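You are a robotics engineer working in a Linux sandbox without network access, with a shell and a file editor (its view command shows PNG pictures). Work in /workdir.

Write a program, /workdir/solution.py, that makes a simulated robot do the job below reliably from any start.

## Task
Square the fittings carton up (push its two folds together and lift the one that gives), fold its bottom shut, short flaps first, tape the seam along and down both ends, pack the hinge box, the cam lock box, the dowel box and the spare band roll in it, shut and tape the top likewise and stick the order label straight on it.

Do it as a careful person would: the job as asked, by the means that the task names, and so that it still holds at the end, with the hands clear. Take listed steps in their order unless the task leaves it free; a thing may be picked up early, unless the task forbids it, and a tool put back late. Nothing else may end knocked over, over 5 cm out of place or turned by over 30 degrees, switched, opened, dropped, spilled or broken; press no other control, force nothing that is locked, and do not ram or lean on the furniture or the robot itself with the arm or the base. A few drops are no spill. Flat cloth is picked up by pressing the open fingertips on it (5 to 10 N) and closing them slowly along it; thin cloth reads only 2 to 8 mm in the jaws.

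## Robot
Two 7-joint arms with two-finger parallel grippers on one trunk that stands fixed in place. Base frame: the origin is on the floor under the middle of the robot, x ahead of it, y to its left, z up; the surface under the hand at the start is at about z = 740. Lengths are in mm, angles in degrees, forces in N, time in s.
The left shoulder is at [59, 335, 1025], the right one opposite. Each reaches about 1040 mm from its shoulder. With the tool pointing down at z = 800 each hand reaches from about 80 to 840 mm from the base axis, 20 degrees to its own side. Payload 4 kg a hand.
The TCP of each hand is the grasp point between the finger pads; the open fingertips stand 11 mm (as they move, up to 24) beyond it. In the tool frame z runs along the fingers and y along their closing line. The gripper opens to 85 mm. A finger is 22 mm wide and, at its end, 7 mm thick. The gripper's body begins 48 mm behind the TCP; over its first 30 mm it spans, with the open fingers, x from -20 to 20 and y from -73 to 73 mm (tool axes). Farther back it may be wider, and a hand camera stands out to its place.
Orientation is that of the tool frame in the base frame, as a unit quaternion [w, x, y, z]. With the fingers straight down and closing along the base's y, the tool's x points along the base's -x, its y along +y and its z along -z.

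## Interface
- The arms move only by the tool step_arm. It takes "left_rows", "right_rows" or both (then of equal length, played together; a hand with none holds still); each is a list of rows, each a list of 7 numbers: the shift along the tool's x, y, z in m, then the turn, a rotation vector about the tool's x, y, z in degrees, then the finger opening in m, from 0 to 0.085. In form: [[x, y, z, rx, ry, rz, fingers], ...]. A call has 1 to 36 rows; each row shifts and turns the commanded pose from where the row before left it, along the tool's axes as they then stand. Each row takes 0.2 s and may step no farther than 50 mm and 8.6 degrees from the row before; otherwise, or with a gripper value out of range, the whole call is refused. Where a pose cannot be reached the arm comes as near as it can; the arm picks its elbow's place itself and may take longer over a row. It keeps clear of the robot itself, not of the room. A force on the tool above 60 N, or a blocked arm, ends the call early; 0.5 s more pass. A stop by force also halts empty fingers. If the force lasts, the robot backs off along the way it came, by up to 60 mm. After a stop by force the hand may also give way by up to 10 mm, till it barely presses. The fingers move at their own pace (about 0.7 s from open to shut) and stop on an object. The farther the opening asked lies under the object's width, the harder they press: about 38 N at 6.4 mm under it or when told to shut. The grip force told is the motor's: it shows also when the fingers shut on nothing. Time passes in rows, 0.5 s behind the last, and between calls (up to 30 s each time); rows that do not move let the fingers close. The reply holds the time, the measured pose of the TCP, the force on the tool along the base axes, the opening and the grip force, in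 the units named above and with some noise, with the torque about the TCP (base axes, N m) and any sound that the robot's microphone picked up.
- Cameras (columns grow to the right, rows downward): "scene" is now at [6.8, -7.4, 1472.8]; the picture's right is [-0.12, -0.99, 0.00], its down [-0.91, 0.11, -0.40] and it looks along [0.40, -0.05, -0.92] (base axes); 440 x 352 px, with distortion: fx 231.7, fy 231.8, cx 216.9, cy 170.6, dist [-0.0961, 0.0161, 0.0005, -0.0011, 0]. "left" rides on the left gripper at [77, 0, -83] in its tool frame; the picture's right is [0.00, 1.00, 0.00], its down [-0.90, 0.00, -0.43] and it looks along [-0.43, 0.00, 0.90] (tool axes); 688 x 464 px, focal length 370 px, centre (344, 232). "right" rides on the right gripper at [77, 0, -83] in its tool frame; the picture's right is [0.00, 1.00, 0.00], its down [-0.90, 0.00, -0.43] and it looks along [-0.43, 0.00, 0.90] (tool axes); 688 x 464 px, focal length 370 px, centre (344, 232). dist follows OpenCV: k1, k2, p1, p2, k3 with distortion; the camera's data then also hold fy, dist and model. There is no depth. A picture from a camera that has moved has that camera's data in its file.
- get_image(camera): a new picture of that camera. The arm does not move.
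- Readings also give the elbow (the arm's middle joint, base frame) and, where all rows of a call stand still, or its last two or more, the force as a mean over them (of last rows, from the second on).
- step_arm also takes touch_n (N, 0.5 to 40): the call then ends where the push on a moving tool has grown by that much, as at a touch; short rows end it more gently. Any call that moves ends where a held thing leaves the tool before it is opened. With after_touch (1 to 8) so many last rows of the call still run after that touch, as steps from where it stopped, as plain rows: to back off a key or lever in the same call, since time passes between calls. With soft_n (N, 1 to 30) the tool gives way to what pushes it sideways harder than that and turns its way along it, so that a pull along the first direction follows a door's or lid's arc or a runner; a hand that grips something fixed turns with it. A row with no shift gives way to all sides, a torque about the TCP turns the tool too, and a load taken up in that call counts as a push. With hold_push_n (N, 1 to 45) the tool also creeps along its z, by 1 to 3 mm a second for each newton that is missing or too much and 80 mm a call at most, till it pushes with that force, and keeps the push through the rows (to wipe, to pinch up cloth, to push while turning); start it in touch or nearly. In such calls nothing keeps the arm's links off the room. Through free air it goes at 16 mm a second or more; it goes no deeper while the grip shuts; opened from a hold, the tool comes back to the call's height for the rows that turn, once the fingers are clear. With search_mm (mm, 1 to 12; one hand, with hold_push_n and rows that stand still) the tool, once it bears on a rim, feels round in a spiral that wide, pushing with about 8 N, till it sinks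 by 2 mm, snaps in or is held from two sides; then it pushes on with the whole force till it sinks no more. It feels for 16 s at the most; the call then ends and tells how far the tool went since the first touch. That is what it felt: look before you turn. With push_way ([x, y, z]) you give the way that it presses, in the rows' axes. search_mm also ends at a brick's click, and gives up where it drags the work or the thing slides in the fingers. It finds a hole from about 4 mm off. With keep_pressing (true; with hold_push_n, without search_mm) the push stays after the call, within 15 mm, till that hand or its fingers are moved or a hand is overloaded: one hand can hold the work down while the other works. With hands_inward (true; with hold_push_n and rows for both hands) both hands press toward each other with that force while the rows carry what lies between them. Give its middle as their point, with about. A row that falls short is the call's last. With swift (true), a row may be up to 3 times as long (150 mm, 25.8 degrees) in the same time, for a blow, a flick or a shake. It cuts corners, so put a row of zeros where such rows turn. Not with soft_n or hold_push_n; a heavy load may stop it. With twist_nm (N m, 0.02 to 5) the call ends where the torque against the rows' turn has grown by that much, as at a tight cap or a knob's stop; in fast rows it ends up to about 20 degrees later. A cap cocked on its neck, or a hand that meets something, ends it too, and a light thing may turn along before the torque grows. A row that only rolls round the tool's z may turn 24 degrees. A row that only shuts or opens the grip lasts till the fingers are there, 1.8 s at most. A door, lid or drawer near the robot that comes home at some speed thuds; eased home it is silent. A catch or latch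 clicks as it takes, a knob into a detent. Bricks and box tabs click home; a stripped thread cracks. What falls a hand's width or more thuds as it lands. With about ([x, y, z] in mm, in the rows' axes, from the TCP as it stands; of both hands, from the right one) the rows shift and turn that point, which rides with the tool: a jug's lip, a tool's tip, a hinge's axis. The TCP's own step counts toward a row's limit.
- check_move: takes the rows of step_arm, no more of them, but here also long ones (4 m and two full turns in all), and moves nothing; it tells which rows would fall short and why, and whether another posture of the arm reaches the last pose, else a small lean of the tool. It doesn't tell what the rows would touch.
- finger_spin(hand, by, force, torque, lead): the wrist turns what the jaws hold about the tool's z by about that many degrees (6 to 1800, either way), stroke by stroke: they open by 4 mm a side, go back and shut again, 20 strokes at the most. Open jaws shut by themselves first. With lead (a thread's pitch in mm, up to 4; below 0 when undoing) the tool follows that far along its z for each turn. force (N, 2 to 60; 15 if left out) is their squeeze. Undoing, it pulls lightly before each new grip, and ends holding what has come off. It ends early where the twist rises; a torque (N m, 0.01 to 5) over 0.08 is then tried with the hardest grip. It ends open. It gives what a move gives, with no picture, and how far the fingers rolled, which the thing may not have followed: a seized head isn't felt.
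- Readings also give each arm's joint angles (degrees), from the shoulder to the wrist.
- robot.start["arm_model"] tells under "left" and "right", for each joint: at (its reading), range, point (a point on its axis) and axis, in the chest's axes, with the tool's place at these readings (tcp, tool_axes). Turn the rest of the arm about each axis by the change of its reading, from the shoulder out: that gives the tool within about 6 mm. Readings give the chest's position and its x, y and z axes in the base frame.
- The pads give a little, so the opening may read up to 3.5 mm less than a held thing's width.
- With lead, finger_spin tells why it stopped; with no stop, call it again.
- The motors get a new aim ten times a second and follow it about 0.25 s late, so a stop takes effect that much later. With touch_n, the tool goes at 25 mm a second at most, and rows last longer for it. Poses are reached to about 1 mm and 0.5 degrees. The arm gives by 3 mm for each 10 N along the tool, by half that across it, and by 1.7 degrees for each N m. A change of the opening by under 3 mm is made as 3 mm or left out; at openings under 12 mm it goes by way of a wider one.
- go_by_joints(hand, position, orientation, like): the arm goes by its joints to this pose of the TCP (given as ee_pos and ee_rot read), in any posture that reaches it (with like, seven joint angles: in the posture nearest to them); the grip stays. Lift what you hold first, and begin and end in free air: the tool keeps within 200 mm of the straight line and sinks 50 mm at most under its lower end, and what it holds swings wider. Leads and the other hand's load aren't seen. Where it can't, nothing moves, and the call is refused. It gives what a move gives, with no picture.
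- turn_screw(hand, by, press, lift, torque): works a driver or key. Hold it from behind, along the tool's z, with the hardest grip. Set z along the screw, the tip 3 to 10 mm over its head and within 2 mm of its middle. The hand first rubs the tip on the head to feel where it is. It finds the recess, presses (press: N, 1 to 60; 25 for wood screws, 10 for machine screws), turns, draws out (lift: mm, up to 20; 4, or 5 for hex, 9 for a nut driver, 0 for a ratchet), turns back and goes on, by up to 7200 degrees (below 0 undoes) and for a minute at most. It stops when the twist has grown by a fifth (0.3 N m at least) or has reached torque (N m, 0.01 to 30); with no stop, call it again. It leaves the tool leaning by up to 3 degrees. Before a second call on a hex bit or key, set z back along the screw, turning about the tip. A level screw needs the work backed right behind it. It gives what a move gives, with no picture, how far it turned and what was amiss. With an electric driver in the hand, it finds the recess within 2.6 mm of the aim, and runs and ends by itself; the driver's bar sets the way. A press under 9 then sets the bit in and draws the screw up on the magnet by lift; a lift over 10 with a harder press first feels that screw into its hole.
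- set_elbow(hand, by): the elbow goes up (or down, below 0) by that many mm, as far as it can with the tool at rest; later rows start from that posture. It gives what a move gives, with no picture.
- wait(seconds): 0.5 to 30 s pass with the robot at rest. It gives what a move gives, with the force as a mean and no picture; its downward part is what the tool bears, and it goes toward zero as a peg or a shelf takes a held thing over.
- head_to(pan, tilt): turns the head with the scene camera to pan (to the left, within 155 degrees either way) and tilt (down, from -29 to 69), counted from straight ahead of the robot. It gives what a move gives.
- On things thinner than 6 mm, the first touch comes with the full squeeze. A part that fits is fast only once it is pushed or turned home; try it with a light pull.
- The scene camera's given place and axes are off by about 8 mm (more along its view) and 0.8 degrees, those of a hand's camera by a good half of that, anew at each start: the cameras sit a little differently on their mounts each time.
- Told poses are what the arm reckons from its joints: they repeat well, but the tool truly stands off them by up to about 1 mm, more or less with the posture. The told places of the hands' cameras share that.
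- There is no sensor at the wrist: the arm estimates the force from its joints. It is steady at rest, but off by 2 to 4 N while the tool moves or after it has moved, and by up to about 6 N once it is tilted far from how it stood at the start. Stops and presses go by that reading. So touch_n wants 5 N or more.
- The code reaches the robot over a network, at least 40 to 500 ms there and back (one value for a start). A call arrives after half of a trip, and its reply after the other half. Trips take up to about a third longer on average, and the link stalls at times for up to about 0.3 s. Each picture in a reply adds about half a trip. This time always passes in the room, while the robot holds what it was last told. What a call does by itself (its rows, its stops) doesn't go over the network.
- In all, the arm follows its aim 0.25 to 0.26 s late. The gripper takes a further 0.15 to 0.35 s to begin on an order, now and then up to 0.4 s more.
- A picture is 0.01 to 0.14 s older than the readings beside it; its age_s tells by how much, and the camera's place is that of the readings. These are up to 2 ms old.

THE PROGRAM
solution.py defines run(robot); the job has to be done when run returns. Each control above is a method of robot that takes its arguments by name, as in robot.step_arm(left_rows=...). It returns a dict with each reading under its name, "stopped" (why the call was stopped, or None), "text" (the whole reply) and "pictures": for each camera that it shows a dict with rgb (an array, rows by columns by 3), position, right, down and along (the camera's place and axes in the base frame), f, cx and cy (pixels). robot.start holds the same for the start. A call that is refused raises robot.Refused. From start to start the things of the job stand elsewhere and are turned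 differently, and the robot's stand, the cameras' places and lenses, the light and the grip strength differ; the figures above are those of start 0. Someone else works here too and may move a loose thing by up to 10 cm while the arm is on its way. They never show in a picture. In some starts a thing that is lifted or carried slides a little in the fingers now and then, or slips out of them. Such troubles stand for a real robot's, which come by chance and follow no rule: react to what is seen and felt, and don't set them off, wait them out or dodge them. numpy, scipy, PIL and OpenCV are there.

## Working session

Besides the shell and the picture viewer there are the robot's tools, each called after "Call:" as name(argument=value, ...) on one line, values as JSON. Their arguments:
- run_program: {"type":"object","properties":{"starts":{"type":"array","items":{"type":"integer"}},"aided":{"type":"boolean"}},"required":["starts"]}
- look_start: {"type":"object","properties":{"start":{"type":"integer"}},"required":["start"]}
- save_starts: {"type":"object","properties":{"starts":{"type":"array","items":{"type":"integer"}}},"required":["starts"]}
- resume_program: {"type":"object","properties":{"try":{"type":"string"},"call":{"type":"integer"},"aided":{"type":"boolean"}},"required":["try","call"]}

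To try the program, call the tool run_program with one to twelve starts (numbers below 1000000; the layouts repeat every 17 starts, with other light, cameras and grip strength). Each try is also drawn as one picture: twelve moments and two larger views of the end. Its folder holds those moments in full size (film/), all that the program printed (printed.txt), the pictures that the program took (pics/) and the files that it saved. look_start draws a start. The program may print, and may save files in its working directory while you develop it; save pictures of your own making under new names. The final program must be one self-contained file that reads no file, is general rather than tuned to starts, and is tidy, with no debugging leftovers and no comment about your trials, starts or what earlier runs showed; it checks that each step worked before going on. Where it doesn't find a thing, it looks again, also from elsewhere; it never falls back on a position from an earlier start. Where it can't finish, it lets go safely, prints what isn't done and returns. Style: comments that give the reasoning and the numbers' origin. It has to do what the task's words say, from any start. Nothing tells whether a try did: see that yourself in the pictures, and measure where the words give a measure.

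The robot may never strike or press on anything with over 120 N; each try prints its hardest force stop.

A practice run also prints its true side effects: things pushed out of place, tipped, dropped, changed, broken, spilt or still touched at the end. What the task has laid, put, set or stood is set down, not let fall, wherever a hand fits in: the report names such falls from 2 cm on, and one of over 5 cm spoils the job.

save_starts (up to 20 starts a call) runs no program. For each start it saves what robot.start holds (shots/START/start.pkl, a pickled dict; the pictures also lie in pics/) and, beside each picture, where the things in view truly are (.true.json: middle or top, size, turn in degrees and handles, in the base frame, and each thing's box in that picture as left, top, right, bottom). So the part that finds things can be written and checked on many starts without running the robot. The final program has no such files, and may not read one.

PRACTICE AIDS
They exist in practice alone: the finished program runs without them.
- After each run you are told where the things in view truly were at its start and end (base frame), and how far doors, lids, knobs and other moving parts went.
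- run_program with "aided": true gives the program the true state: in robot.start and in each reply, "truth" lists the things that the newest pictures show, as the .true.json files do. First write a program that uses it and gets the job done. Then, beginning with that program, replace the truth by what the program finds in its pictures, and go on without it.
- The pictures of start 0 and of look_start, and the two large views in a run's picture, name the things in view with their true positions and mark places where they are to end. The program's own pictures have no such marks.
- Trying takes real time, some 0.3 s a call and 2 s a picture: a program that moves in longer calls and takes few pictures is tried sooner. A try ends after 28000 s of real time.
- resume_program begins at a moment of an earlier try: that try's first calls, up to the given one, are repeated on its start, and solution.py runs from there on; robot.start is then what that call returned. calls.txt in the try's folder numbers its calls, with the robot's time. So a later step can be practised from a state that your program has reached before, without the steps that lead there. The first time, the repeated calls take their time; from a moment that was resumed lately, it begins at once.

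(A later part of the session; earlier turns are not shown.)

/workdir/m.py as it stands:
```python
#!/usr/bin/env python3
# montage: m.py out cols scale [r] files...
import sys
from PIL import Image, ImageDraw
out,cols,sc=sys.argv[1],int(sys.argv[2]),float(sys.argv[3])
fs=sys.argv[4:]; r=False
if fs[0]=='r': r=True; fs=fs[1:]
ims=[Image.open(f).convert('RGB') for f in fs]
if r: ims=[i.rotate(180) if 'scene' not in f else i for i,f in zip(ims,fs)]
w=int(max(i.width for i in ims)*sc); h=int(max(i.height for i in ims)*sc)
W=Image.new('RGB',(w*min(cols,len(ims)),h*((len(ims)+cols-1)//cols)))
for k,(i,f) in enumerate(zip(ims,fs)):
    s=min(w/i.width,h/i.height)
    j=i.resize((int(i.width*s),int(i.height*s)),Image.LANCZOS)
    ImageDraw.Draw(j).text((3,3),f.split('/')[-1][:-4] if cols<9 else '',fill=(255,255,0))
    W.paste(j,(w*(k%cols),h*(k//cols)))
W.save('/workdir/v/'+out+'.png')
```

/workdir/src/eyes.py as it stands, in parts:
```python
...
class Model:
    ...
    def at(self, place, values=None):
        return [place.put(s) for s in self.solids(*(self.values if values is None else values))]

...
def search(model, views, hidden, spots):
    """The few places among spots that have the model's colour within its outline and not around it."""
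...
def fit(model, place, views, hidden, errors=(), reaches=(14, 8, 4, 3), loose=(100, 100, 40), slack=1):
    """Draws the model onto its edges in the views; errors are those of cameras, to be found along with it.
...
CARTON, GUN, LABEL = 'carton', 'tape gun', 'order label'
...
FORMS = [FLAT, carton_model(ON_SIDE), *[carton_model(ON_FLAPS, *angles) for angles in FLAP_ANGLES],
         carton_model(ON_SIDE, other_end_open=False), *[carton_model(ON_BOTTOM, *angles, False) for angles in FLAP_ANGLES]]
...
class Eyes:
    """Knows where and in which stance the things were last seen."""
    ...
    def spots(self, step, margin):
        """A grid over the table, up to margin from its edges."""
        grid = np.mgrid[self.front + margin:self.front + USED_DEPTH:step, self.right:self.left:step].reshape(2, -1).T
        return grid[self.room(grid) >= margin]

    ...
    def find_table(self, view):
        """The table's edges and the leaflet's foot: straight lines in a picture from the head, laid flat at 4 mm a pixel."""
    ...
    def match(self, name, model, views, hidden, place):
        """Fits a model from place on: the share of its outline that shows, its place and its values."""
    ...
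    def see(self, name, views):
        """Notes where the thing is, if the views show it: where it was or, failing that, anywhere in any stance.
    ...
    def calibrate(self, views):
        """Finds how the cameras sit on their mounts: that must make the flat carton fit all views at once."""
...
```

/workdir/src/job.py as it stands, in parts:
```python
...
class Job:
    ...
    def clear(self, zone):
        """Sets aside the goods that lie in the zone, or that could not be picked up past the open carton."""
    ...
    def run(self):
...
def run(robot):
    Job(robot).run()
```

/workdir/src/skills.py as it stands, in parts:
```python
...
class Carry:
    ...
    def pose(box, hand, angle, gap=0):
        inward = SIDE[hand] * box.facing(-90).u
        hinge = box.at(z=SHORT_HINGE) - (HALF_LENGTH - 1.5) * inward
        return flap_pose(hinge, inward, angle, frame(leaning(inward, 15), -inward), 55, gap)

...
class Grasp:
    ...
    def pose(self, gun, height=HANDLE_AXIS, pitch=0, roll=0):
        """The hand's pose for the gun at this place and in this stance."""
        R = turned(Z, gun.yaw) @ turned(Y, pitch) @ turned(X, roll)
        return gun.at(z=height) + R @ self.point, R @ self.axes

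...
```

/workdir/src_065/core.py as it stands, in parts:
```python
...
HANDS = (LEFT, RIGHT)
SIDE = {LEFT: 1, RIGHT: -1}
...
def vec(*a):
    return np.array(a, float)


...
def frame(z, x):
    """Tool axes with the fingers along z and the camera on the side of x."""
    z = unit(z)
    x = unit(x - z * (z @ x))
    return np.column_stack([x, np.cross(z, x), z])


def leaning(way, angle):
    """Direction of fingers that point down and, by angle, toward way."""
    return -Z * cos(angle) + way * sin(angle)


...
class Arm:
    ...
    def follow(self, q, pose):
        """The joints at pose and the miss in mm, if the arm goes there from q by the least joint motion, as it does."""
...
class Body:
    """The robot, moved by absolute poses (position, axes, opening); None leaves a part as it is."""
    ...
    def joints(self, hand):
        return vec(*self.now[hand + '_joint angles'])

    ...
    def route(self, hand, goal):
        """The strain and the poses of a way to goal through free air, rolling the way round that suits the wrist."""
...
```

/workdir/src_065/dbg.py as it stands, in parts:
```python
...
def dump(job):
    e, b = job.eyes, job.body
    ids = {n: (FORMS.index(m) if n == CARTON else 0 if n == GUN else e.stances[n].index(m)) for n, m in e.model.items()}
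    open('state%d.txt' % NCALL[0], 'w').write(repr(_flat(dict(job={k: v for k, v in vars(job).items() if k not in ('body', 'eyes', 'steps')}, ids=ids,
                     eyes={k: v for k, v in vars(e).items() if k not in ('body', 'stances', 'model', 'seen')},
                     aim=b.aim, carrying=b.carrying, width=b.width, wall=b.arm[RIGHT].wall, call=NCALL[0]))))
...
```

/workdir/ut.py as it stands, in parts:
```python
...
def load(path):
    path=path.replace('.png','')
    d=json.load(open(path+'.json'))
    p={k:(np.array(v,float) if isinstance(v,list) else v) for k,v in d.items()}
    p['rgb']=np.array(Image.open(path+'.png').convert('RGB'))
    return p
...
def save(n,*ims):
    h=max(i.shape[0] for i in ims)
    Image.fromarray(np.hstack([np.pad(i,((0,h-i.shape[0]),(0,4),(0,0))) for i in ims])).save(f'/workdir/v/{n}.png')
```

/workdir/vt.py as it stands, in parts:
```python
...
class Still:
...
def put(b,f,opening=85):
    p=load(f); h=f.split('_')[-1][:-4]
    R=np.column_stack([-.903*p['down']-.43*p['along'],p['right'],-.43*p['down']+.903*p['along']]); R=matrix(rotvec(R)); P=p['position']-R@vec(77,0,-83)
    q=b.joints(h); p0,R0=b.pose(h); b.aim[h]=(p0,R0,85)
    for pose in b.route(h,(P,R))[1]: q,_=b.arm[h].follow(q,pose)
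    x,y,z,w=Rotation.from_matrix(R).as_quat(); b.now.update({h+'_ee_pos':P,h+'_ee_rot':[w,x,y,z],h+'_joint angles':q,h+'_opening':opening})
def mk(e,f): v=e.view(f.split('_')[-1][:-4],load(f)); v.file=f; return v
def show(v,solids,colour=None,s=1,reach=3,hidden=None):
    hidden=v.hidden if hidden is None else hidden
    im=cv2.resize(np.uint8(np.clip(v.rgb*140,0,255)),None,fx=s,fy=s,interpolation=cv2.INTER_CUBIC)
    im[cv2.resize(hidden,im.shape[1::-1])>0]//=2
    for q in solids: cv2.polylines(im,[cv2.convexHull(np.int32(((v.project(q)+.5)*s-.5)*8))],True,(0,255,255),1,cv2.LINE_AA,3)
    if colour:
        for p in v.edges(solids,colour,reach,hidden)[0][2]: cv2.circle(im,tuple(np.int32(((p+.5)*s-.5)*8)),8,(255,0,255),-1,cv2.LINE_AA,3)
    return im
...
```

View /workdir/v/a.png

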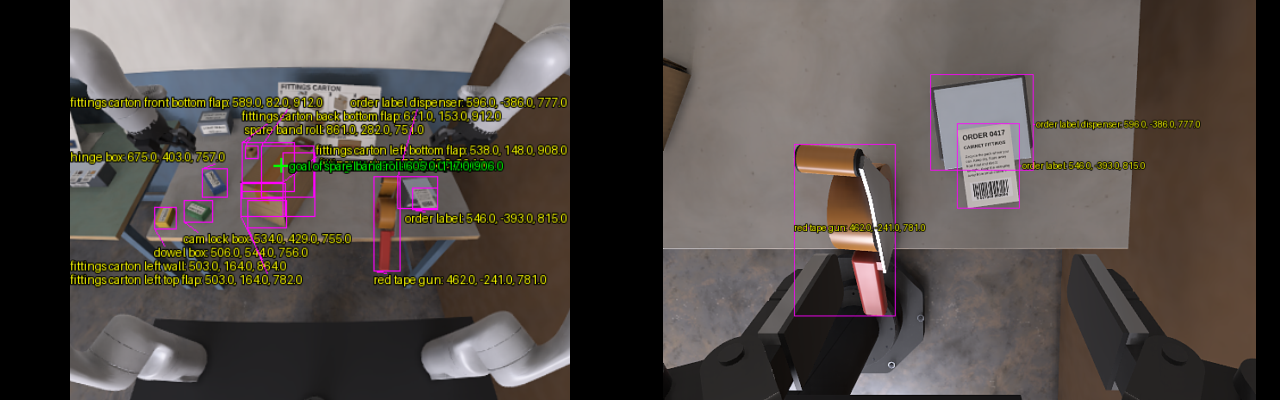

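```bash
cd /workdir && cat t20.py; echo ------; cat t19.py | head -60; echo -----; cat src/dbg.py; cat res.sh
```

```text
from t19 import *
def one(run):
    out=[]; seen=set(); rng=np.random.default_rng(1)
    for e,vs,p,k,sh,call in cases(run):
        if k in seen: continue
        seen.add(k)
        for d in (p.u,-p.u,p.w,-p.w):
            q=Place(*p.middle+d*rng.uniform(50,100),p.yaw)
            vt.ALT.clear(); s,f,M,val=e.match(CARTON,FORMS[k],vs,[v.hidden for v in vs],q); a=np.array(max(vt.ALT))
            if not f.near(p,5,3): out.append((run,call,k,norm(f.middle-p.middle),a*s/max(a[0],1e-6)))
    return out
runs=[d[5:] for d in sorted(glob.glob('runs/062_start*'))]
R=sum(Pool(2).map(one,runs),[]); np.set_printoptions(precision=2,suppress=True,linewidth=170)
R.sort(key=lambda r:-r[4][3]); print(len(R))
for r in R[:12]: print(r[0],r[1],r[2],'%.0f'%r[3],r[4])
------
from t9 import *
import vt
from multiprocessing import Pool
src=open('src/eyes.py').read(); s=src[src.index('def fit_from'):src.index('def hand_parts')]
s=s.replace("    return *stance(x), share, looks","    ALT.append([(abs(misses(x, finds)) < np.repeat([max(1.5, k*v.focal[0] / max(norm(v.position - middle), 60)) for v in views], [len(found[0]) for found, _ in finds])).sum() / max(looks, 1) for k in (1,1.5,2,3)])\n    return *stance(x), share, looks")
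vt.ALT=[]; exec(s,vars(vt))
def cases(run):
    n=int(run.split('start')[1]); b,e=setup(run,n); calls=[l.split()[-1] for l in open(f'runs/{run}/calls.txt')]
    pics=dict(zip([k+1 for k,c in enumerate(calls) if c=='get_image'],sorted(glob.glob(f'runs/{run}/pics/*.png'))[3:]))
    for cam in ('scene','left','right'):
        f=next(pics[k] for k in sorted(pics) if k>0 and cam in pics[k])
        if cam!='scene': put(b,f)
        mk(e,f)
    last=0
    for l in open(f'runs/{run}/log.txt'):
        if l[0].isdigit() and '#' in l:
            last=int(l.split()[0]); hs=re.findall(r' ([lr])\[[^]]*\] e\S+ \S+ \S+ F\S+ \S+ \S+ g(-?\d+)',l); qs=re.findall(r'\[([^]]*)\]',l.split('#')[1])
            for (h,g),q in zip(hs,qs):
                h=LEFT if h=='l' else RIGHT; q=vec(*map(float,q.split())); P,R=b.arm[h].forward(q)[:2]; x,y,z,w=Rotation.from_matrix(R).as_quat()
                b.now.update({h+'_ee_pos':P,h+'_ee_rot':[w,x,y,z],h+'_joint angles':q,h+'_opening':float(g)})
        m=re.match(r'\s+see carton (\S+) (l\+r\+s) sh \[[^[]* \[([^]]*)\] y(\S+) form (\d+)',l)
        if m and all(last+k in pics for k in (1,2,3)):
            vs=[]
            for k in (1,2):
                f=pics[last+k]; p=load(f); h=f.split('_')[-1][:-4]
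                R=np.column_stack([-.903*p['down']-.43*p['along'],p['right'],-.43*p['down']+.903*p['along']]); R=matrix(rotvec(R)); x,y,z,w=Rotation.from_matrix(R).as_quat()
                b.now.update({h+'_ee_pos':p['position']-R@vec(77,0,-83),h+'_ee_rot':[w,x,y,z]})
            vs=[mk(e,pics[last+k]) for k in (1,2,3)]
            yield e,vs,Place(*map(float,m[3].split()),float(m[4])),int(m[5]),float(m[1]),last
def one(run):
    out=[]; seen=set()
    for e,vs,p,k,sh,call in cases(run):
        if k in seen and sh>.6: continue
        seen.add(k)
        for j in (k,k-1,k+1):
            if 0<=j<len(FORMS):
                vt.ALT.clear(); s,_,M,val=e.match(CARTON,FORMS[j],vs,[v.hidden for v in vs],p); a=np.array(max(vt.ALT)); out.append((run,call,k,j,sh,a*s/max(a[0],1e-6)))
    return out
if __name__=='__main__':
    runs=[d[5:] for d in sorted(glob.glob('runs/062_start*')+glob.glob('runs/059_start4*'))]
    R=sum(Pool(2).map(one,runs),[]); pickle.dump(R,open('/tmp/t19.pkl','wb'))
    np.set_printoptions(precision=2,suppress=True,linewidth=170)
    for k in range(11):
        print(k,'true min',np.min([r[5] for r in R if r[2]==r[3]==k] or [[0]],0),*[x for j in (k-1,k+1) if 0<=j<11 for x in (' as',j,'max',np.max([r[5] for r in R if r[2]==k and r[3]==j] or [[0]],0))])
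-----


# ---------------------------------------------------------------- debug layer
import sys, time, traceback, pickle
LOG = open('log.txt', 'w')
def log(*a):
    print(*[np.round(x, 1) if isinstance(x, (np.ndarray, float)) else x for x in a], file=LOG, flush=True)
TRUTH = {}
def ts(b):
    t = b.now.get('truth', [])
    if isinstance(t, dict): t = t['things']
    t = {x['name'].replace('fittings carton ', '').replace('fittings ', ''): x for x in t}
    TRUTH.clear(); TRUTH.update(t); c = t.get('carton')
    if not t: return ''
    o = '%d,%d,%d y%d t%d ' % (*c['centre'], c['yaw'], c['tilt']) if c else ''
    g = lambda n: '%d' % t[n]['now'] if n in t else '.'
    o += 'W ' + ' '.join(g(w + ' wall') for w in ('left', 'right', 'back'))
    for e in ('bottom', 'top'):
        o += ' ' + e[0].upper() + ' ' + ' '.join(g('%s %s flap' % (w, e)) for w in ('left', 'right', 'front', 'back'))
    return o
_call = Body.call
Body.force = lambda self, hand: vec(*self.now[hand + '_wrist_force'])
NCALL = [0]
F = lambda v: '[' + ' '.join('%.0f' % x for x in v) + ']'
def _where(depth=2):
    fr = sys._getframe(depth)
    while fr.f_code.co_name in ('move', 'shift', 'grip', 'fly', 'wait', '<lambda>', 'feel', 'approach', 'views_from', 'view', 'look', '<listcomp>', 'press', 'park'): fr = fr.f_back
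    return '%s:%d' % (fr.f_code.co_name, fr.f_lineno)
def _dbg_call(self, name, **kw):
    try:
        r = _call(self, name, **kw)
    except Refusal as e:
        log('REFUSED', _where(), str(e)[:300]); raise
    except Slipped as e:
        NCALL[0] += 1; log(NCALL[0], _where(), 'SLIPPED', self.now['stopped']); raise
    NCALL[0] += 1
    t = ts(self)
    if name != 'get_image':
        hs = [h for h in HANDS if h + '_rows' in kw or kw.get('hand') == h]
        log(NCALL[0], _where(), 'J' * (name == 'go_by_joints'), *['%s%s e%s F%s g%.0f/%.0f' % (h[0], F(self.pose(h)[0]), F(self.lag(h)), F(self.force(h)), self.opening(h), self.now[h + '_grip_force']) for h in hs],
            '|', t, *re.findall('heard:(.*)', r['text']), 'STOP ' + r['stopped'][:130] if r['stopped'] else '', '#', 't%d' % self.now['time_s'], *[F(self.joints(h)) for h in hs])
    return r
Body.call = _dbg_call
def _true_place(name):
    t = TRUTH.get({GUN: 'red tape gun'}.get(name, name))
    if not t: return None
    p = Place(*t['centre'], t['yaw'])
    if name == GUN: return Place(*p.at(-39, -18.4), p.yaw)
    if name == LABEL: return p.but(yaw=p.yaw + 90)
    if name == CARTON: return Place(*TRUTH['inside']['top'], p.yaw) if 'inside' in TRUTH else None
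    return p
def _overlay(tag, views, solids):
    ims = []
    for v in views:
        im = np.ascontiguousarray(np.clip(v.rgb * 140, 0, 255).astype(np.uint8)[..., ::-1])
        im[v.hidden > 0] = im[v.hidden > 0] * .8
        for s in solids:
            if v.local(s)[:, 2].min() > 5:
                cv2.polylines(im, [cv2.convexHull(np.int32(v.project(s) * 8))], True, (0, 255, 0), 1, cv2.LINE_AA, 3)
        ims.append(cv2.resize(im, (im.shape[1] * 464 // im.shape[0], 464)))
    cv2.imwrite('o%03d_%s.jpg' % (NCALL[0], tag), np.hstack(ims), [cv2.IMWRITE_JPEG_QUALITY, 80])
_see, _match, SHARES = Eyes.see, Eyes.match, []
def _dbg_match(self, *a):
    r = _match(self, *a); SHARES.append(r[0]); return r
def _dbg_see(self, name, views):
    SHARES.clear(); t0 = time.process_time(); last = self.place.get(name)
    ok = _see(self, name, views)
    p, t = self.place.get(name), _true_place(name)
    log('  see', name[:6], ok, '+'.join(v.name[0] for v in views), 'sh', F(100 * vec(*SHARES))[:40], *(['%s y%.1f' % (F(p.middle), p.yaw), 'form %d' % FORMS.index(self.model[name]) if name == CARTON else '', F(self.values[name]) if self.values[name] is not None and len(self.values[name]) else ''] if p else []),
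        'moved %s %.0f' % (F((p.middle - last.middle)[:2]), wrap(p.yaw - last.yaw, 180)) if last else '',
        'err %s %.1f' % (F((p.middle - t.middle)[:2]), wrap(p.yaw - t.yaw, 180)) if p and t else '', 'cpu %.1f' % (time.process_time() - t0))
    if name == CARTON or not ok or len(views) < 3:
        _overlay(name[:3] + ('' if ok else '_NO'), views, self.solids(name) if p else [])
    return ok
Eyes.see, Eyes.match = _dbg_see, _dbg_match
_fit = fit
def fit(model, place, views, hidden, *a, **k):
    r = _fit(model, place, views, hidden, *a, **k)
    who = sys._getframe(1).f_code.co_name
    if who in ('<listcomp>', 'slide', 'find_label', 'calibrate'):
        log('  fit', who, F(r[0].middle), r[0].yaw, r[1], r[2] * 100, r[3]); _overlay('fit', views, model.at(r[0], r[1]))
    return r
def _wrap(name):
    f = globals()[name]
    def g(*a, **k):
        r = f(*a, **k)
        log('  ->', name, *[(F(x.middle) + ' y%.0f' % x.yaw) if isinstance(x, Place) else x for x in (r if isinstance(r, tuple) else [r])]); return r
    globals()[name] = g
for _n in ('tape_seam', 'seam_covered', 'find_label', 'free_gun_spot', 'pick_gun_up', 'work_spots', 'squaring_place', 'gun_slide', 'label_spot'): _wrap(_n)
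_print = print
def _stage_print(*a, **k):
    _print(*a, **k)
    if 'file' not in k:
        _print('!!', *a, file=LOG, flush=True)
        if sys.exc_info()[1] and not isinstance(sys.exc_info()[1], Trouble): _print('!! BUG', traceback.format_exc(), file=LOG, flush=True)
print = _stage_print
_gs = gun_slide
def gun_slide(eyes):
    hand = RIGHT; r = _gs(eyes); eyes.body.call('get_image', camera=SCENE) if TRUTH else 0; t = TRUTH.get('red tape gun')
    if t and t.get('handles'):
        p, R = eyes.body.pose(hand); c, h = (vec(*t['centre']) - p) @ R, (vec(*t['handles'][0]) - p) @ R
        log('  true gun: dx %.1f' % (c[0] - 39), 'z at centre %.1f' % (c[2] - 8), 'turn %.1f' % -math.degrees((c[2] - h[2]) / 93))
    return r
def _flat(x):
    if isinstance(x, Place): return ('P', *x.middle.tolist(), float(x.yaw))
    if isinstance(x, np.ndarray): return ('A', x.tolist())
    if isinstance(x, dict): return {k: _flat(v) for k, v in x.items()}
    if isinstance(x, (list, tuple)): return type(x)(_flat(v) for v in x)
    return x.item() if isinstance(x, np.generic) else x
def _unflat(x):
    if isinstance(x, tuple) and x and x[0] == 'P': return Place(*x[1:])
    if isinstance(x, tuple) and x and x[0] == 'A': return np.array(x[1])
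    if isinstance(x, dict): return {k: _unflat(v) for k, v in x.items()}
    if isinstance(x, (list, tuple)): return type(x)(_unflat(v) for v in x)
    return x
_sfg = Eyes.see_fallen_gun
def _dbg_sfg(self, views, near):
    SHARES.clear(); t0 = time.process_time(); ok = _sfg(self, views, near); t = TRUTH.get('red tape gun')
    log('  fallen', ok, 'near', F(near), 'sh', F(100 * vec(*sorted(SHARES)[::-1][:5])), *([F(self.place[GUN].middle), 'y%.0f' % wrap(self.place[GUN].yaw), F(self.model[GUN].values)] if ok else []),
        'true %s y%d t%s' % (F(t['centre']), t['yaw'], t.get('tilt')) if t else '', 'cpu %.1f' % (time.process_time() - t0))
    _overlay('fal' + ('' if ok else '_NO'), views, self.solids(GUN) if ok else [])
    return ok
Eyes.see_fallen_gun = _dbg_sfg
_lg = lift_gun
def lift_gun(body, eyes, hand, grasp):
    log('  lift', hand, grasp.quarter, grasp.pitch); _lg(body, eyes, hand, grasp)
def dump(job):
    e, b = job.eyes, job.body
    ids = {n: (FORMS.index(m) if n == CARTON else 0 if n == GUN else e.stances[n].index(m)) for n, m in e.model.items()}
    open('state%d.txt' % NCALL[0], 'w').write(repr(_flat(dict(job={k: v for k, v in vars(job).items() if k not in ('body', 'eyes', 'steps')}, ids=ids,
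                     eyes={k: v for k, v in vars(e).items() if k not in ('body', 'stances', 'model', 'seen')},
                     aim=b.aim, carrying=b.carrying, width=b.width, wall=b.arm[RIGHT].wall, call=NCALL[0]))))
STATE = None
def restore(job):
    s, e, b = _unflat(STATE), job.eyes, job.body
    vars(job).update(s['job']); vars(e).update(s['eyes']); NCALL[0] = s['call']
    for n, k in s['ids'].items(): e.model[n] = FORMS[k] if n == CARTON else e.stances[n][k]
    b.grasp = USUAL
    b.width = s.get('width', {h: b.opening(h) for h in s['carrying']}); e.level = e.level * np.ones(3)
    e.stances[CARTON] = [e.model[CARTON]]; e.seen = set(e.model); job.stage = s['ids'][CARTON]
    b.carrying, b.arm[RIGHT].wall = s['carrying'], s['wall']
    b.aim = {h: (*b.pose(h), s['aim'][h][2]) for h in HANDS}
def run(robot):
    job = Job(robot)
    if STATE: restore(job)
    def logged(name, f):
        def g():
            log('==', job.stage, name, 'call', NCALL[0]); dump(job); f()
        return g
    job.steps = [(n, logged(n, f)) for n, f in job.steps]
    try:
        job.run()
    except Exception:
        log(traceback.format_exc()); raise
    finally:
        log('table', job.eyes.front, job.eyes.right, job.eyes.left, job.eyes.leaflet, {k: np.round(v, 1).tolist() for k, v in job.eyes.error.items()})
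#!/bin/bash
# res.sh run call [extra src]: solution.py that resumes from that state
cd /workdir; r=$1; c=$2; shift; shift
echo "STATE = $(cat runs/$r/state$c.txt)" > src/state.py; ./mk.sh core eyes skills job dbg state "$@"
```

```bash
cd /workdir && sed -n '658,$p' src/skills.py
```

```text
    def merit(gun):
        outline = gun.put(np.vstack([ROLL[:24:2], np.linspace((-115, 0, 0), (190, -30, 0), 12)]))
        gap = min(cdist(outline[:, :2], others[:, :2]).min() - 10, eyes.room(outline[:12]).min() - 30,
                  *[hand_gap((*body.grasp.laying(gun, up), 50), others) for up in (0, 80)])
        return 2 * min(gap, 25) + min(gap, 60) / 3 + reach(gun) - abs(gun.yaw) / 10 - abs(gun.middle[0] - eyes.front - 150) / 10

    spots = [Place(*spot, TABLE, yaw) for spot in eyes.spots(35, 20) for yaw in (-60, -30, 0, 30)
             if spot[1] < eyes.place[CARTON].middle[1] - 100]
    return max(sorted(spots, key=lambda gun: min(reach(gun), 0), reverse=True)[:400], key=merit)


def hand_gun_over(body, eyes, giver):
    """A hand that holds the gun by the plate's side lets it hang nose down, right of the carton, for the other hand."""
    taker, grasp = (set(HANDS) - {giver}).pop(), Grasp(0, -body.grasp.pitch)
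    hanging = Place(550, eyes.place[CARTON].middle[1] - 220, TABLE, 90 * SIDE[taker]), 370, 90, 0
    taken = (*grasp.pose(*hanging), 50)
    body.fly(**{giver: body.grasp.pose(*hanging)})
    body.fly(**{taker: [shifted(taken, -110 * taken[1][:, 2]), taken]})
    body.feel(**{taker: taken})
    body.grip(taker, 0)
    expect(19 < body.opening(taker) < 25, f'the {taker} hand has missed the handle')
    body.hold(taker, body.carrying.pop(giver))
    body.grasp = grasp
    body.grip(giver, 50)
    body.shift(mm=15, **{giver: 110 * taken[1][:, 2]})
    park(body, eyes, giver)
    return taker


# ---------------------------------------------------------------- the goods

# Where each goes: along the carton, and in the first or second row.
SLOTS = dict(zip(GOODS, ((-47, 0), (55, 0), (-50, 1), (50, 1))))


def good_size(eyes, name):
    return np.ptp(eyes.model[name].solids(*eyes.model[name].values)[0], axis=0)


def grip_height(size):
    """At its top: the fingertips then reach 19 mm down its sides, past the widest part of the roll, and not to the table."""
    return np.clip(size[2], 23, 36)


def pick_poses(body, eyes, name, obstacles):
    """The grip on a good that keeps off the obstacles and that the left arm reaches best, tilted no more than it must.

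    Returns its gap to the obstacles, the grip, and a pose over it."""
    good, size = eyes.place[name], good_size(eyes, name)
    arm, point = body.arm[LEFT], good.but(z=eyes.solids(name)[0][:, 2].min() + grip_height(size)).middle
    away = unit((point - arm.shoulder) * vec(1, 1, 0))
    options = []
    for way in (good.u, -good.u) if size[0] > size[1] + 1 else [heading(a) for a in range(-120, 121, 30)]:
        tilted = [frame(leaning(away, tilt), way) for tilt in range(0, 31, 3)]
        R = next((R for R in tilted if arm.room((point + 55 * Z, R)) > 3), tilted[-1])
        above = arm.within_reach((point + 200 * Z, R, 85))
        strain = body.route(LEFT, above)[0] + 100 * abs(R[2, 1])       # the fingers should close level
        for spare in (26, 14):
            opening = min(85, size[1] + spare)
            gap = min(hand_gap((point + up * Z, R, opening), obstacles) for up in (0, 30, 60, 100))
            options.append((strain - 5 * min(gap, 8) - spare / 2, gap, (point, R, opening), above))
    return min(options, key=lambda option: option[0])[1:]


def take_good(body, eyes, name):
    def hover(_):
        _, grip, above = pick_poses(body, eyes, name, eyes.others(name))
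        return {LEFT: [above, grip]}

    def close(_):
        return {LEFT: shifted(pick_poses(body, eyes, name, eyes.others(name))[1], 55 * Z)}

    approach(body, eyes, name, hover, LEFT, close=close)
    grip = shifted(body.aim[LEFT], -55 * Z)
    body.feel(left=grip)
    expect(body.lag(LEFT)[2] < 5, f'the fingers came down on the {name}')
    # 4 mm under its width is firm and does not dent a box; the roll is up to 3 mm out of round.
    length, width, _ = good_size(eyes, name)
    body.grip(LEFT, width - (7 if length == width else 4))
    body.wait(.5)
    if body.now['left_grip_force'] < 5:
        body.grip(LEFT, grip[2])
        raise Trouble(f'the {name} is not in the fingers')
    body.hold(LEFT, name)
    body.move(left=[shifted(grip[:2], 55 * Z), body.arm[LEFT].within_reach(shifted(grip[:2], carrying_height(eyes) * Z))], mm=25)


def carrying_height(eyes):
    """Just over the other goods, or over the open flaps."""
    return 85 if eyes.model[CARTON] is FLAT else 220


def footprint(size):
    """Points under a good, and under the fingers that take it."""
    grid = np.mgrid[-1:1:9j, -1:1:5j, :1].reshape(3, -1).T
    return grid * size / 2, np.vstack([grid[::2] * (12, 9, 0) + side * (size[1] / 2 + 13) * Y for side in (-1, 1)])


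def set_aside(body, eyes, zone):
    """Sets the good that the left hand holds down outside the zone, where it and its neighbours can be taken again.

    Spots are filled from the front, since there may be only a strip for all four."""
    name, arm = body.carrying[LEFT], body.arm[LEFT]
    eyes.model[name] = eyes.stances[name][0] if len(eyes.model[name].values) else eyes.model[name]
    under, fingers = footprint(good_size(eyes, name))
    things = eyes.others(name)[::2]
    grips = [eyes.place[other].put(footprint(good_size(eyes, other))[1])
             for other in GOODS if other in eyes.place and other != name]
    to_things, to_grips = (KDTree(points[:, :2]) for points in (things, np.vstack([things, *grips])))

    def merit(spot):
        own = spot.put(under)
        gap = min(to_grips.query(own[:, :2])[0].min() - 5, to_things.query(spot.put(fingers)[:, :2])[0].min())
        edge, reach = eyes.room(own).min(), arm.room((spot.at(z=100), frame(-Z, X)))
        return (30 * min(gap, 9) + min(gap, 20) + 3 * min(clearance(zone, own), 15) + 3 * min(edge, 0) + min(edge, 45) / 2
                + min(reach + 90, 0) * 3 + min(reach, 10) / 3 - spot.middle[0] / 15 - abs(spot.yaw) / 20)

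    spots = [Place(*spot, TABLE, yaw) for spot in eyes.spots(12, 25) for yaw in (0, 90)
             if spot[1] > eyes.place[CARTON].middle[1] + 150]
    spots.sort(key=merit)
    for _ in range(3):
        spot = spots[-1]
        eyes.note(name, spot)
        _, (point, R, opening), above = pick_poses(body, eyes, name, things)
        body.fly(left=[arm.within_reach((point + carrying_height(eyes) * Z, R)), (point, R)])
        body.move(left=arm.within_reach((point + 80 * Z, R)))
        if not body.move(left=(point + 12 * Z, R), mm=5, touch=12) and body.lag(LEFT)[2] < 6:
            break
        body.move(left=arm.within_reach((point + 85 * Z, R)))
        spots = [other for other in spots if norm(other.middle - spot.middle) > 70]
    body.move(left=(point, R), mm=5, rest=2)
    del body.carrying[LEFT]
    body.grip(LEFT, opening)
    body.move(left=[(point + 55 * Z, R), above[:2]])


def pack_pose(box, u, w, lean, height):
    """The hand fits between the flaps only with its fingers closing across the carton and its camera toward
    the middle. It is then 136 wide in 150, so it has to lean by a degree for each mm that it goes aside."""
    return box.at(u, w, FLOOR + height - box.middle[2]), frame(leaning(box.w, lean), -np.sign(u) * box.u)


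def watch_pose(body, box):
    """The right hand's camera looks into the carton from the right."""
    return body.arm[RIGHT].within_reach(eye_pose(box.middle + (-60, -270, 300), box.middle, -Y))


def put_good(body, eyes):
    """Sets the good down in its slot. The hand can't get near a long wall,
    so the first row is then pushed up to it with shut fingers."""
    name = body.carrying[LEFT]
    size, (u, row) = good_size(eyes, name), SLOTS[name]
    w, lean = (-19, -15) if row else (13, 10)
    low = grip_height(size) * cos(lean) + size[1] / 2 * abs(sin(lean))

    def hover(box):
        box = box.facing(-90)
        return {LEFT: [body.arm[LEFT].within_reach(pack_pose(box, u, 0, 0, 240)), pack_pose(box, u, 13, 10, 35),
                       pack_pose(box, u, -24, -17, 35)]}

    def pose(w, lean, height):
        return pack_pose(box, u, w, lean, height)

    box = approach(body, eyes, CARTON, hover, RIGHT, SCENE).facing(-90)
    body.move(left=pose(0, 0, 225))
    try:
        body.feel(left=pose(0, 0, max(98, low + 60)))
        # A good that has slipped in may lie in the slot: this one then goes on top of it.
        blocked = body.move(left=pose(w, lean, low + 38), mm=5, deg=3, touch=12)
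        for height in (26, 14, 4, 0):
            if not blocked:
                body.move(left=pose(w, lean, low + height), mm=5, rest=2)
                blocked = height > 4 and body.lag(LEFT)[2] > 8
        del body.carrying[LEFT], eyes.place[name]
        body.grip(LEFT, size[1] + 6)
        body.move(left=pose(w, lean, 72 + 30 * blocked), mm=8)
        if not row and not blocked:
            body.move(left=[(*pose(0, 0, 72), 0), pose(-25, -17, 68)], mm=8, deg=5)
            if not body.move(left=pose(-25, -17, 35), mm=5, touch=12):
                body.move(left=[pose(HALF_WIDTH - 3 - size[1] - 13, 8, 35), pose(0, 0, 40)], mm=5, deg=4)
    finally:
        if body.pose(LEFT)[0][2] < FLOOR + 90:
            body.move(left=pose(0, 0, 90), mm=15, rest=0)
        body.move(left=pose(0, 0, 230), mm=20)


# ---------------------------------------------------------------- the label

def label_pose(label, way, tilt, opening=0, back=0):
    """Fingertips over and under the label's near left corner, pointing off its length by way."""
    ahead = heading(label.yaw + way)
    R = frame(leaning(ahead, 90 - tilt), np.cross(ahead, Z))
    return by_tip(label.at(-28, 15) - back * R[:, 2], R, opening)


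def take_label(body, eyes):
    """The right arm is too near to lay its hand level there, so the left one reaches across.

    Returns the way that the fingers point on the label."""
    obstacles = eyes.others(LABEL)

    def best_grip(label):
        def merit(grip):
            poses = [label_pose(label, *grip, 26, back) for back in (0, 45)]
            gap = min(min(hand_gap(pose, obstacles) for pose in poses), 6)
            return min(body.arm[LEFT].room(*poses), 25) + 3 * gap - abs(grip[0] + 70) / 5 - grip[1] / 2
        return max(((way, tilt) for way in range(-90, -45, 4) for tilt in (8, 12, 16, 20, 24, 28)), key=merit)

    def hover(label):
        grip = best_grip(label)
        before = label_pose(label, *grip, 26, 45)
        return {LEFT: [body.arm[LEFT].within_reach(shifted(before, 130 * Z)), before, label_pose(label, *grip)],
                RIGHT: body.arm[RIGHT].within_reach(eye_pose(label.middle + (20, -30, 400), label.middle, X))}

    def close(label):
        return {LEFT: shifted(label_pose(label, *best_grip(label), 26, 45), 35 * Z)}

    # The left wrist may have to turn over, for which there is room only short of the right hand.
    poses = hover(eyes.place[LABEL])
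    body.fly(left=[body.arm[LEFT].within_reach(shifted(poses[LEFT][0], 200 * Y + 60 * Z)), *poses[LEFT]], right=poses[RIGHT])
    label = approach(body, eyes, LABEL, hover, RIGHT, close=close)
    way, tilt = best_grip(label)
    body.feel(left=[label_pose(label, way, tilt, 26, 45), label_pose(label, way, tilt, 26)])
    expect(norm(body.lag(LEFT)) < 8, 'the left hand does not reach the label')
    body.grip(LEFT, 0)
    body.hold(LEFT, LABEL)
    body.shift(left=-20 * label.u + 25 * Z, mm=3)
    body.shift(left=-40 * label.u + 120 * Z, mm=20)
    return way


def label_place(box):
    """As the leaflet shows it: in the middle of one long flap, along the seam."""
    box = box.facing(0)
    return Place(*box.at(0, 40, HALF_HEIGHT), box.yaw)


def label_spot(body, box, way):
    """The carton's place, yawed as little as lets the left hand lie level beside it."""
    def merit(goal):
        pose = label_pose(label_place(goal), way, 10)
        return min(body.arm[LEFT].room(pose, shifted(pose, 110 * Z - 100 * pose[1][:, 2])), 25) - abs(goal.yaw - box.yaw) / 2
    return max([box] + [box.but(yaw=yaw) for yaw in (-25, -35, -45, -55)], key=merit)


def dab_poses(body, label, points):
    """Shut right fingertips at points (u, w, gap) over the label, leaning away from the shoulder as far as the reach needs."""
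    arm = body.arm[RIGHT]
    away = unit((label.middle - arm.shoulder) * vec(1, 1, 0) + 300 * label.w)
    lean = next((a for a in range(20, 45, 4) if arm.room(by_tip(label.at(32, 20, 20), frame(leaning(away, a), label.u))) > 25), 45)
    return [by_tip(label.at(u, w, gap + 6 * sin(lean - 20)), frame(leaning(away, lean), label.u)) for u, w, gap in points]


def stick_label(body, eyes, way):
    """The right hand sticks the free side down, and the left one slides out."""
    def held(box, height):
        return shifted(label_pose(label_place(box), way, 10), height * Z)

    def hover(box):
        box = box.facing(0)
        return {LEFT: [held(box, 110), held(box, 9)],
                RIGHT: body.arm[RIGHT].within_reach(eye_pose(box.at(30, -110, 360), box.at(0, 30, 50), box.u))}

    box = approach(body, eyes, CARTON, hover, RIGHT, SCENE)
    place = label_place(box)
    body.move(left=held(box, 45), mm=15, rest=3)
    p, R, _ = label_pose(place, way, 0)
    slide = eyes.slide(LEFT, LABEL_MODEL.colour, [(s - p) @ R for s in LABEL_MODEL.at(place)], (6, 4, 6, .1), RIGHT)
    if slide is None:
        raise Slipped(f'the {body.carrying.pop(LEFT)} is not in the fingers')
    low = despite(slide, held(box, 9))
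    body.move(left=[shifted(low, 30 * Z), low], mm=4, rest=2)
    high, near, down = dab_poses(body, place, [(15, -15, gap) for gap in (110, 20, -5)])
    body.fly(right=[body.arm[RIGHT].within_reach(high), down])
    body.move(right=near, mm=20)
    body.move(right=down, mm=5, rest=2)
    del body.carrying[LEFT]
    body.move(left=(*shifted(low, 7 * Z)[:2], 16), rest=3)
    body.shift(left=-45 * low[1][:, 2], mm=3)
    body.shift(left=-60 * low[1][:, 2] + 120 * Z)
    body.move(right=[near, body.arm[RIGHT].within_reach(high)], mm=15)


def find_label(body, eyes):
    """The label's place on the carton; None if it is not there."""
    def hover(box):
        return {RIGHT: body.arm[RIGHT].within_reach(eye_pose(box.at(z=380), box.middle, X))}

    place = label_place(approach(body, eyes, CARTON, hover, RIGHT, SCENE))
    view = eyes.view(RIGHT)
    found, _, share, _ = fit(LABEL_MODEL, place, [view], [view.hidden], reaches=(25, 14, 8, 4, 3))
    return found if share > SEEN else None


def press_label(body, label):
    """Dabs it on all over, with some 10 N."""
    spots = [(u, w) for w in (-20, 0, 20) for u in (32, 11, -11, -32)]
    high, *dabs = dab_poses(body, label, [(0, 0, 110)] + [(u, w, gap) for u, w in spots for gap in (14, -5, -5, 14)])
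    high = body.arm[RIGHT].within_reach(high)
    body.fly(right=[high, *dabs[1::16]])
    body.move(right=dabs[0], mm=20, rest=0)
    body.move(right=dabs, mm=10)
    body.move(right=high)
```

```bash
cd /workdir && cat t9.py | head -60; cat vt.py | head -30; nproc; grep -c . runs/065_start205/calls.txt; ls runs/065_start205/pics | grep png | awk -F_ '$1>=330 && $1<=470' | sed 's/.png//; s/_left/l/; s/_right/r/; s/_scene/s/' | tr '\n' ' '
```

```text
from vt import *
import ut
def rect(f, g, z, flip=False):
    p=load(f); us=np.arange(-130,215,.4); ws=np.arange(95,-65,-.4)
    U,W=np.meshgrid(us,ws); P=g.put(np.stack([U,W*(-1 if flip else 1),np.full_like(U,z)],-1))
    uv=ut.proj(p,P).astype(np.float32); im=cv2.remap(p['rgb'],uv[...,0],uv[...,1],cv2.INTER_CUBIC); o=im.copy()
    for u in range(-120,215,20): cv2.line(o,(int((u+130)/.4),0),(int((u+130)/.4),999),(0,255,255),1); cv2.putText(im,str(u),(int((u+130)/.4),10),0,.35,(255,255,0))
    for w in range(-60,95,20): cv2.line(o,(0,int((95-w)/.4)),(999,int((95-w)/.4)),(0,255,255),1); cv2.putText(im,str(w),(0,int((95-w)/.4)),0,.35,(255,255,0))
    return cv2.addWeighted(im,.85,o,.15,0)
def setup(run, n):
    b=Body(Still(n)); e=Eyes(b)
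    t=open(f'runs/{run}/log.txt').read().strip().split('\n')[-1]
    m=re.match(r'table (\S+) (\S+) (\S+) (\[.*\]) (\{.*)',t); e.front,e.right,e.left=map(int,m.groups()[:3]); e.leaflet=eval(m[4]); 
    for k,v in eval(m[5]).items(): e.error[k][:]=v
    return b,e
def views(b,e,run,*ks):
    fs=[glob.glob(f'runs/{run}/pics/{k:03d}_*.png')[0] for k in ks]; out=[]
    for f in fs:
        if 'scene' not in f: put(b,f)
        out.append(mk(e,f))
    return out
if __name__=='__main__':
    b,e=setup('050_start6',6); vs=views(b,e,'050_start6',311,312,313); e.stances[GUN]=[UPSIDE_DOWN]; e.model[GUN]=UPSIDE_DOWN
    print(e.see(GUN,vs), e.place[GUN].middle, e.place[GUN].yaw); g=e.place[GUN]; g=Place(*g.at(30),g.yaw)
    a=rect('runs/050_start6/pics/312_right.png',g,58,True)
    b,e=setup('054_start2',2); vs=views(b,e,'054_start2',18); print(vs[0].file, e.see(GUN,vs)); c=rect(vs[0].file,e.place[GUN],55)
    from PIL import Image; Image.fromarray(np.vstack([a,c])).save('v/a.png')
import os; os.environ['OMP_NUM_THREADS']='1'; os.environ['OPENBLAS_NUM_THREADS']='1'
import glob,json,time,sys,pickle,re
from ut import load,save
exec(''.join(open('/workdir/src/%s.py'%f).read() for f in ('core','eyes')))
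class Still:
    class Refused(Exception): pass
    def __init__(s,n): s.start=pickle.load(open(f'/workdir/shots/{n%17}/start.pkl','rb'))
def put(b,f,opening=85):
    p=load(f); h=f.split('_')[-1][:-4]
    R=np.column_stack([-.903*p['down']-.43*p['along'],p['right'],-.43*p['down']+.903*p['along']]); R=matrix(rotvec(R)); P=p['position']-R@vec(77,0,-83)
    q=b.joints(h); p0,R0=b.pose(h); b.aim[h]=(p0,R0,85)
    for pose in b.route(h,(P,R))[1]: q,_=b.arm[h].follow(q,pose)
    x,y,z,w=Rotation.from_matrix(R).as_quat(); b.now.update({h+'_ee_pos':P,h+'_ee_rot':[w,x,y,z],h+'_joint angles':q,h+'_opening':opening})
def mk(e,f): v=e.view(f.split('_')[-1][:-4],load(f)); v.file=f; return v
def show(v,solids,colour=None,s=1,reach=3,hidden=None):
    hidden=v.hidden if hidden is None else hidden
    im=cv2.resize(np.uint8(np.clip(v.rgb*140,0,255)),None,fx=s,fy=s,interpolation=cv2.INTER_CUBIC)
    im[cv2.resize(hidden,im.shape[1::-1])>0]//=2
    for q in solids: cv2.polylines(im,[cv2.convexHull(np.int32(((v.project(q)+.5)*s-.5)*8))],True,(0,255,255),1,cv2.LINE_AA,3)
    if colour:
        for p in v.edges(solids,colour,reach,hidden)[0][2]: cv2.circle(im,tuple(np.int32(((p+.5)*s-.5)*8)),8,(255,0,255),-1,cv2.LINE_AA,3)
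    return im
def true_place(T,n):
    t=T[{GUN:'red tape gun'}.get(n,n)]; p=Place(*t['centre'],t['yaw'])
    if n==CARTON: return Place(*p.at(75),p.yaw)
    if n==GUN: return Place(*p.at(-42,-18.4),p.yaw)
    return p.but(yaw=p.yaw+90) if n==LABEL else p
2
588
331l 332r 333s 335l 336r 337s 339l 340r 341s 343l 344r 345s 348l 350l 356r 357s 369l 370r 371s 374l 376l 382r 383s 400l 402l 409r 410s 427l 429l 436r 437s 451l 453l 459r 460s 
```

```bash
cd /workdir && ls runs/065_start205/pics | grep png | awk -F_ '$1>=285 && $1<=331' | sed 's/.png//; s/_left/l/; s/_right/r/; s/_scene/s/' | tr '\n' ' '; P=runs/065_start205/pics; ./m.py a 4 0.5 $P/31[0-9]_right.png $P/31[0-9]_scene.png $P/356_right.png $P/357_scene.png $P/382_right.png $P/383_scene.png $P/331_left.png $P/333_scene.png
```

```text
285s 293l 294r 295s 298s 307l 309l 316r 317s 331l 
```

View /workdir/v/a.png

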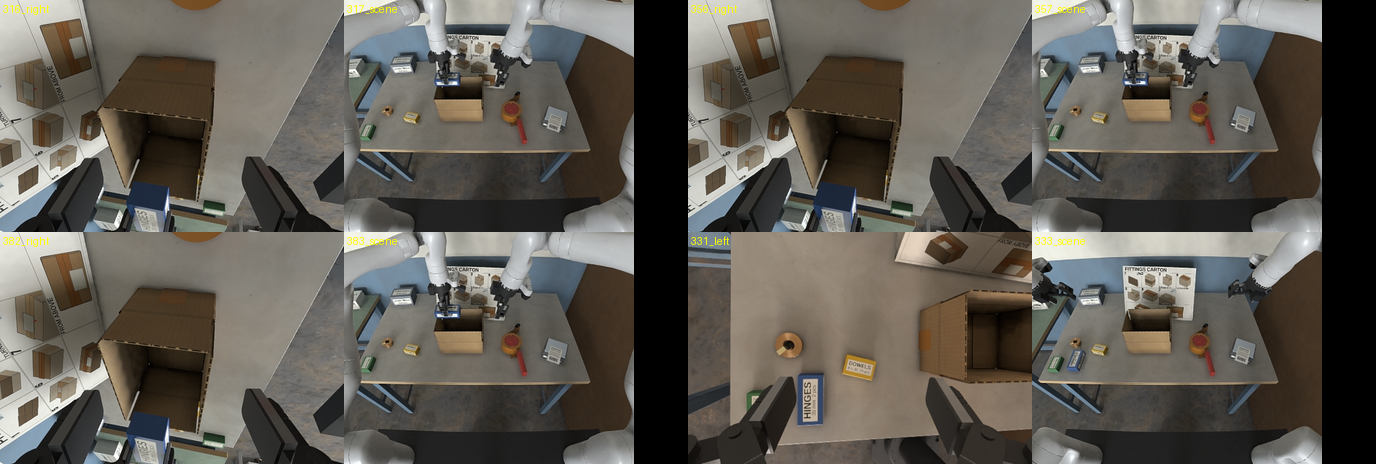

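```bash
cd /workdir && cat > t21.py <<'E'
# offline harness for runs without a log: calibrates from the survey pictures
from vt import *
from PIL import Image
def files(run): return sorted(glob.glob(f'runs/{run}/pics/*.png'),key=lambda f:int(f.split('/')[-1].split('_')[0]))[3:]
def mkall(b,e,fs,opening=85):
    for f in fs:
        if 'scene' not in f: put(b,f,opening)
    return [mk(e,f) for f in fs]
def pick(run,*ks): return [glob.glob(f'runs/{run}/pics/{k:03d}_*.png')[0] for k in ks]
def setup(run):
    n=int(run.split('start')[1]); b=Body(Still(n)); e=Eyes(b); fs=files(run); c=f'/tmp/cal_{run}.pkl'
    for h in HANDS:
        q=b.joints(h); pose=(vec(500,SIDE[h]*360,1080),frame(leaning(X,20),X))
        for p in b.route(h,pose)[1]: q,_=b.arm[h].follow(q,p)
        x,y,z,w=Rotation.from_matrix(pose[1]).as_quat(); b.now.update({h+'_ee_pos':pose[0],h+'_ee_rot':[w,x,y,z],h+'_joint angles':q})
    if os.path.exists(c): vars(e).update(pickle.load(open(c,'rb'))); return b,e
    s=mk(e,fs[0]); e.find_table(s); e.see(CARTON,[s])
    ok=e.calibrate([s]+mkall(b,e,fs[1:3])+mkall(b,e,fs[3:5])); e.find_table(s)
    if not ok: print('NO CAL',run)
    pickle.dump({k:vars(e)[k] for k in ('error','front','right','left','leaflet','tint')},open(c,'wb')); e.place.clear()
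    return b,e
if __name__=='__main__':
    np.set_printoptions(precision=1,suppress=True); run='065_start205'; b,e=setup(run); ims=[]
    for ks in ((316,317),(331,332,333),(382,383)):
        vs=mkall(b,e,pick(run,*ks)); hid=[v.hidden for v in vs]; M=FORMS[7]
        fits=[e.match(CARTON,M,vs,hid,p) for p in search(M,vs,hid,e.spots(12,-10))]; s,p,_,val=max(fits,key=lambda f:f[0])
        print(ks,s,p.middle,p.yaw,val,fit(M,p,vs,hid,slack=3)[1:])
        ims.append(show(vs[-2],M.at(p,val),'brown',reach=14))
    Image.fromarray(np.hstack(ims[::2])).save('v/a.png')
E
python3 t21.py
```

```text
(316, 317) 0.8178294573643411 [627.8 142.5 789.5] -89.7853031027492 [ 0.1 -1.6  0.  -0.5 -0.4] (array([ 0.1, -1.6,  0. , -0.5, -0.4]), np.float64(0.8178294573643411), 258)
(331, 332, 333) 0.8740458015267175 [626.2 140.6 789.5] -90.08939081287737 [ 0.3 -0.1  0.4 -0.9  0.9] (array([ 0.3, -0.1,  0.4, -0.9,  0.9]), np.float64(0.8778625954198473), 262)
(382, 383) 0.8192307692307692 [627.8 142.3 789.5] -89.79030078648364 [ 0.1 -1.5  0.2 -0.5 -0.4] (array([ 0.1, -1.5,  0.2, -0.5, -0.4]), np.float64(0.8192307692307692), 260)
```

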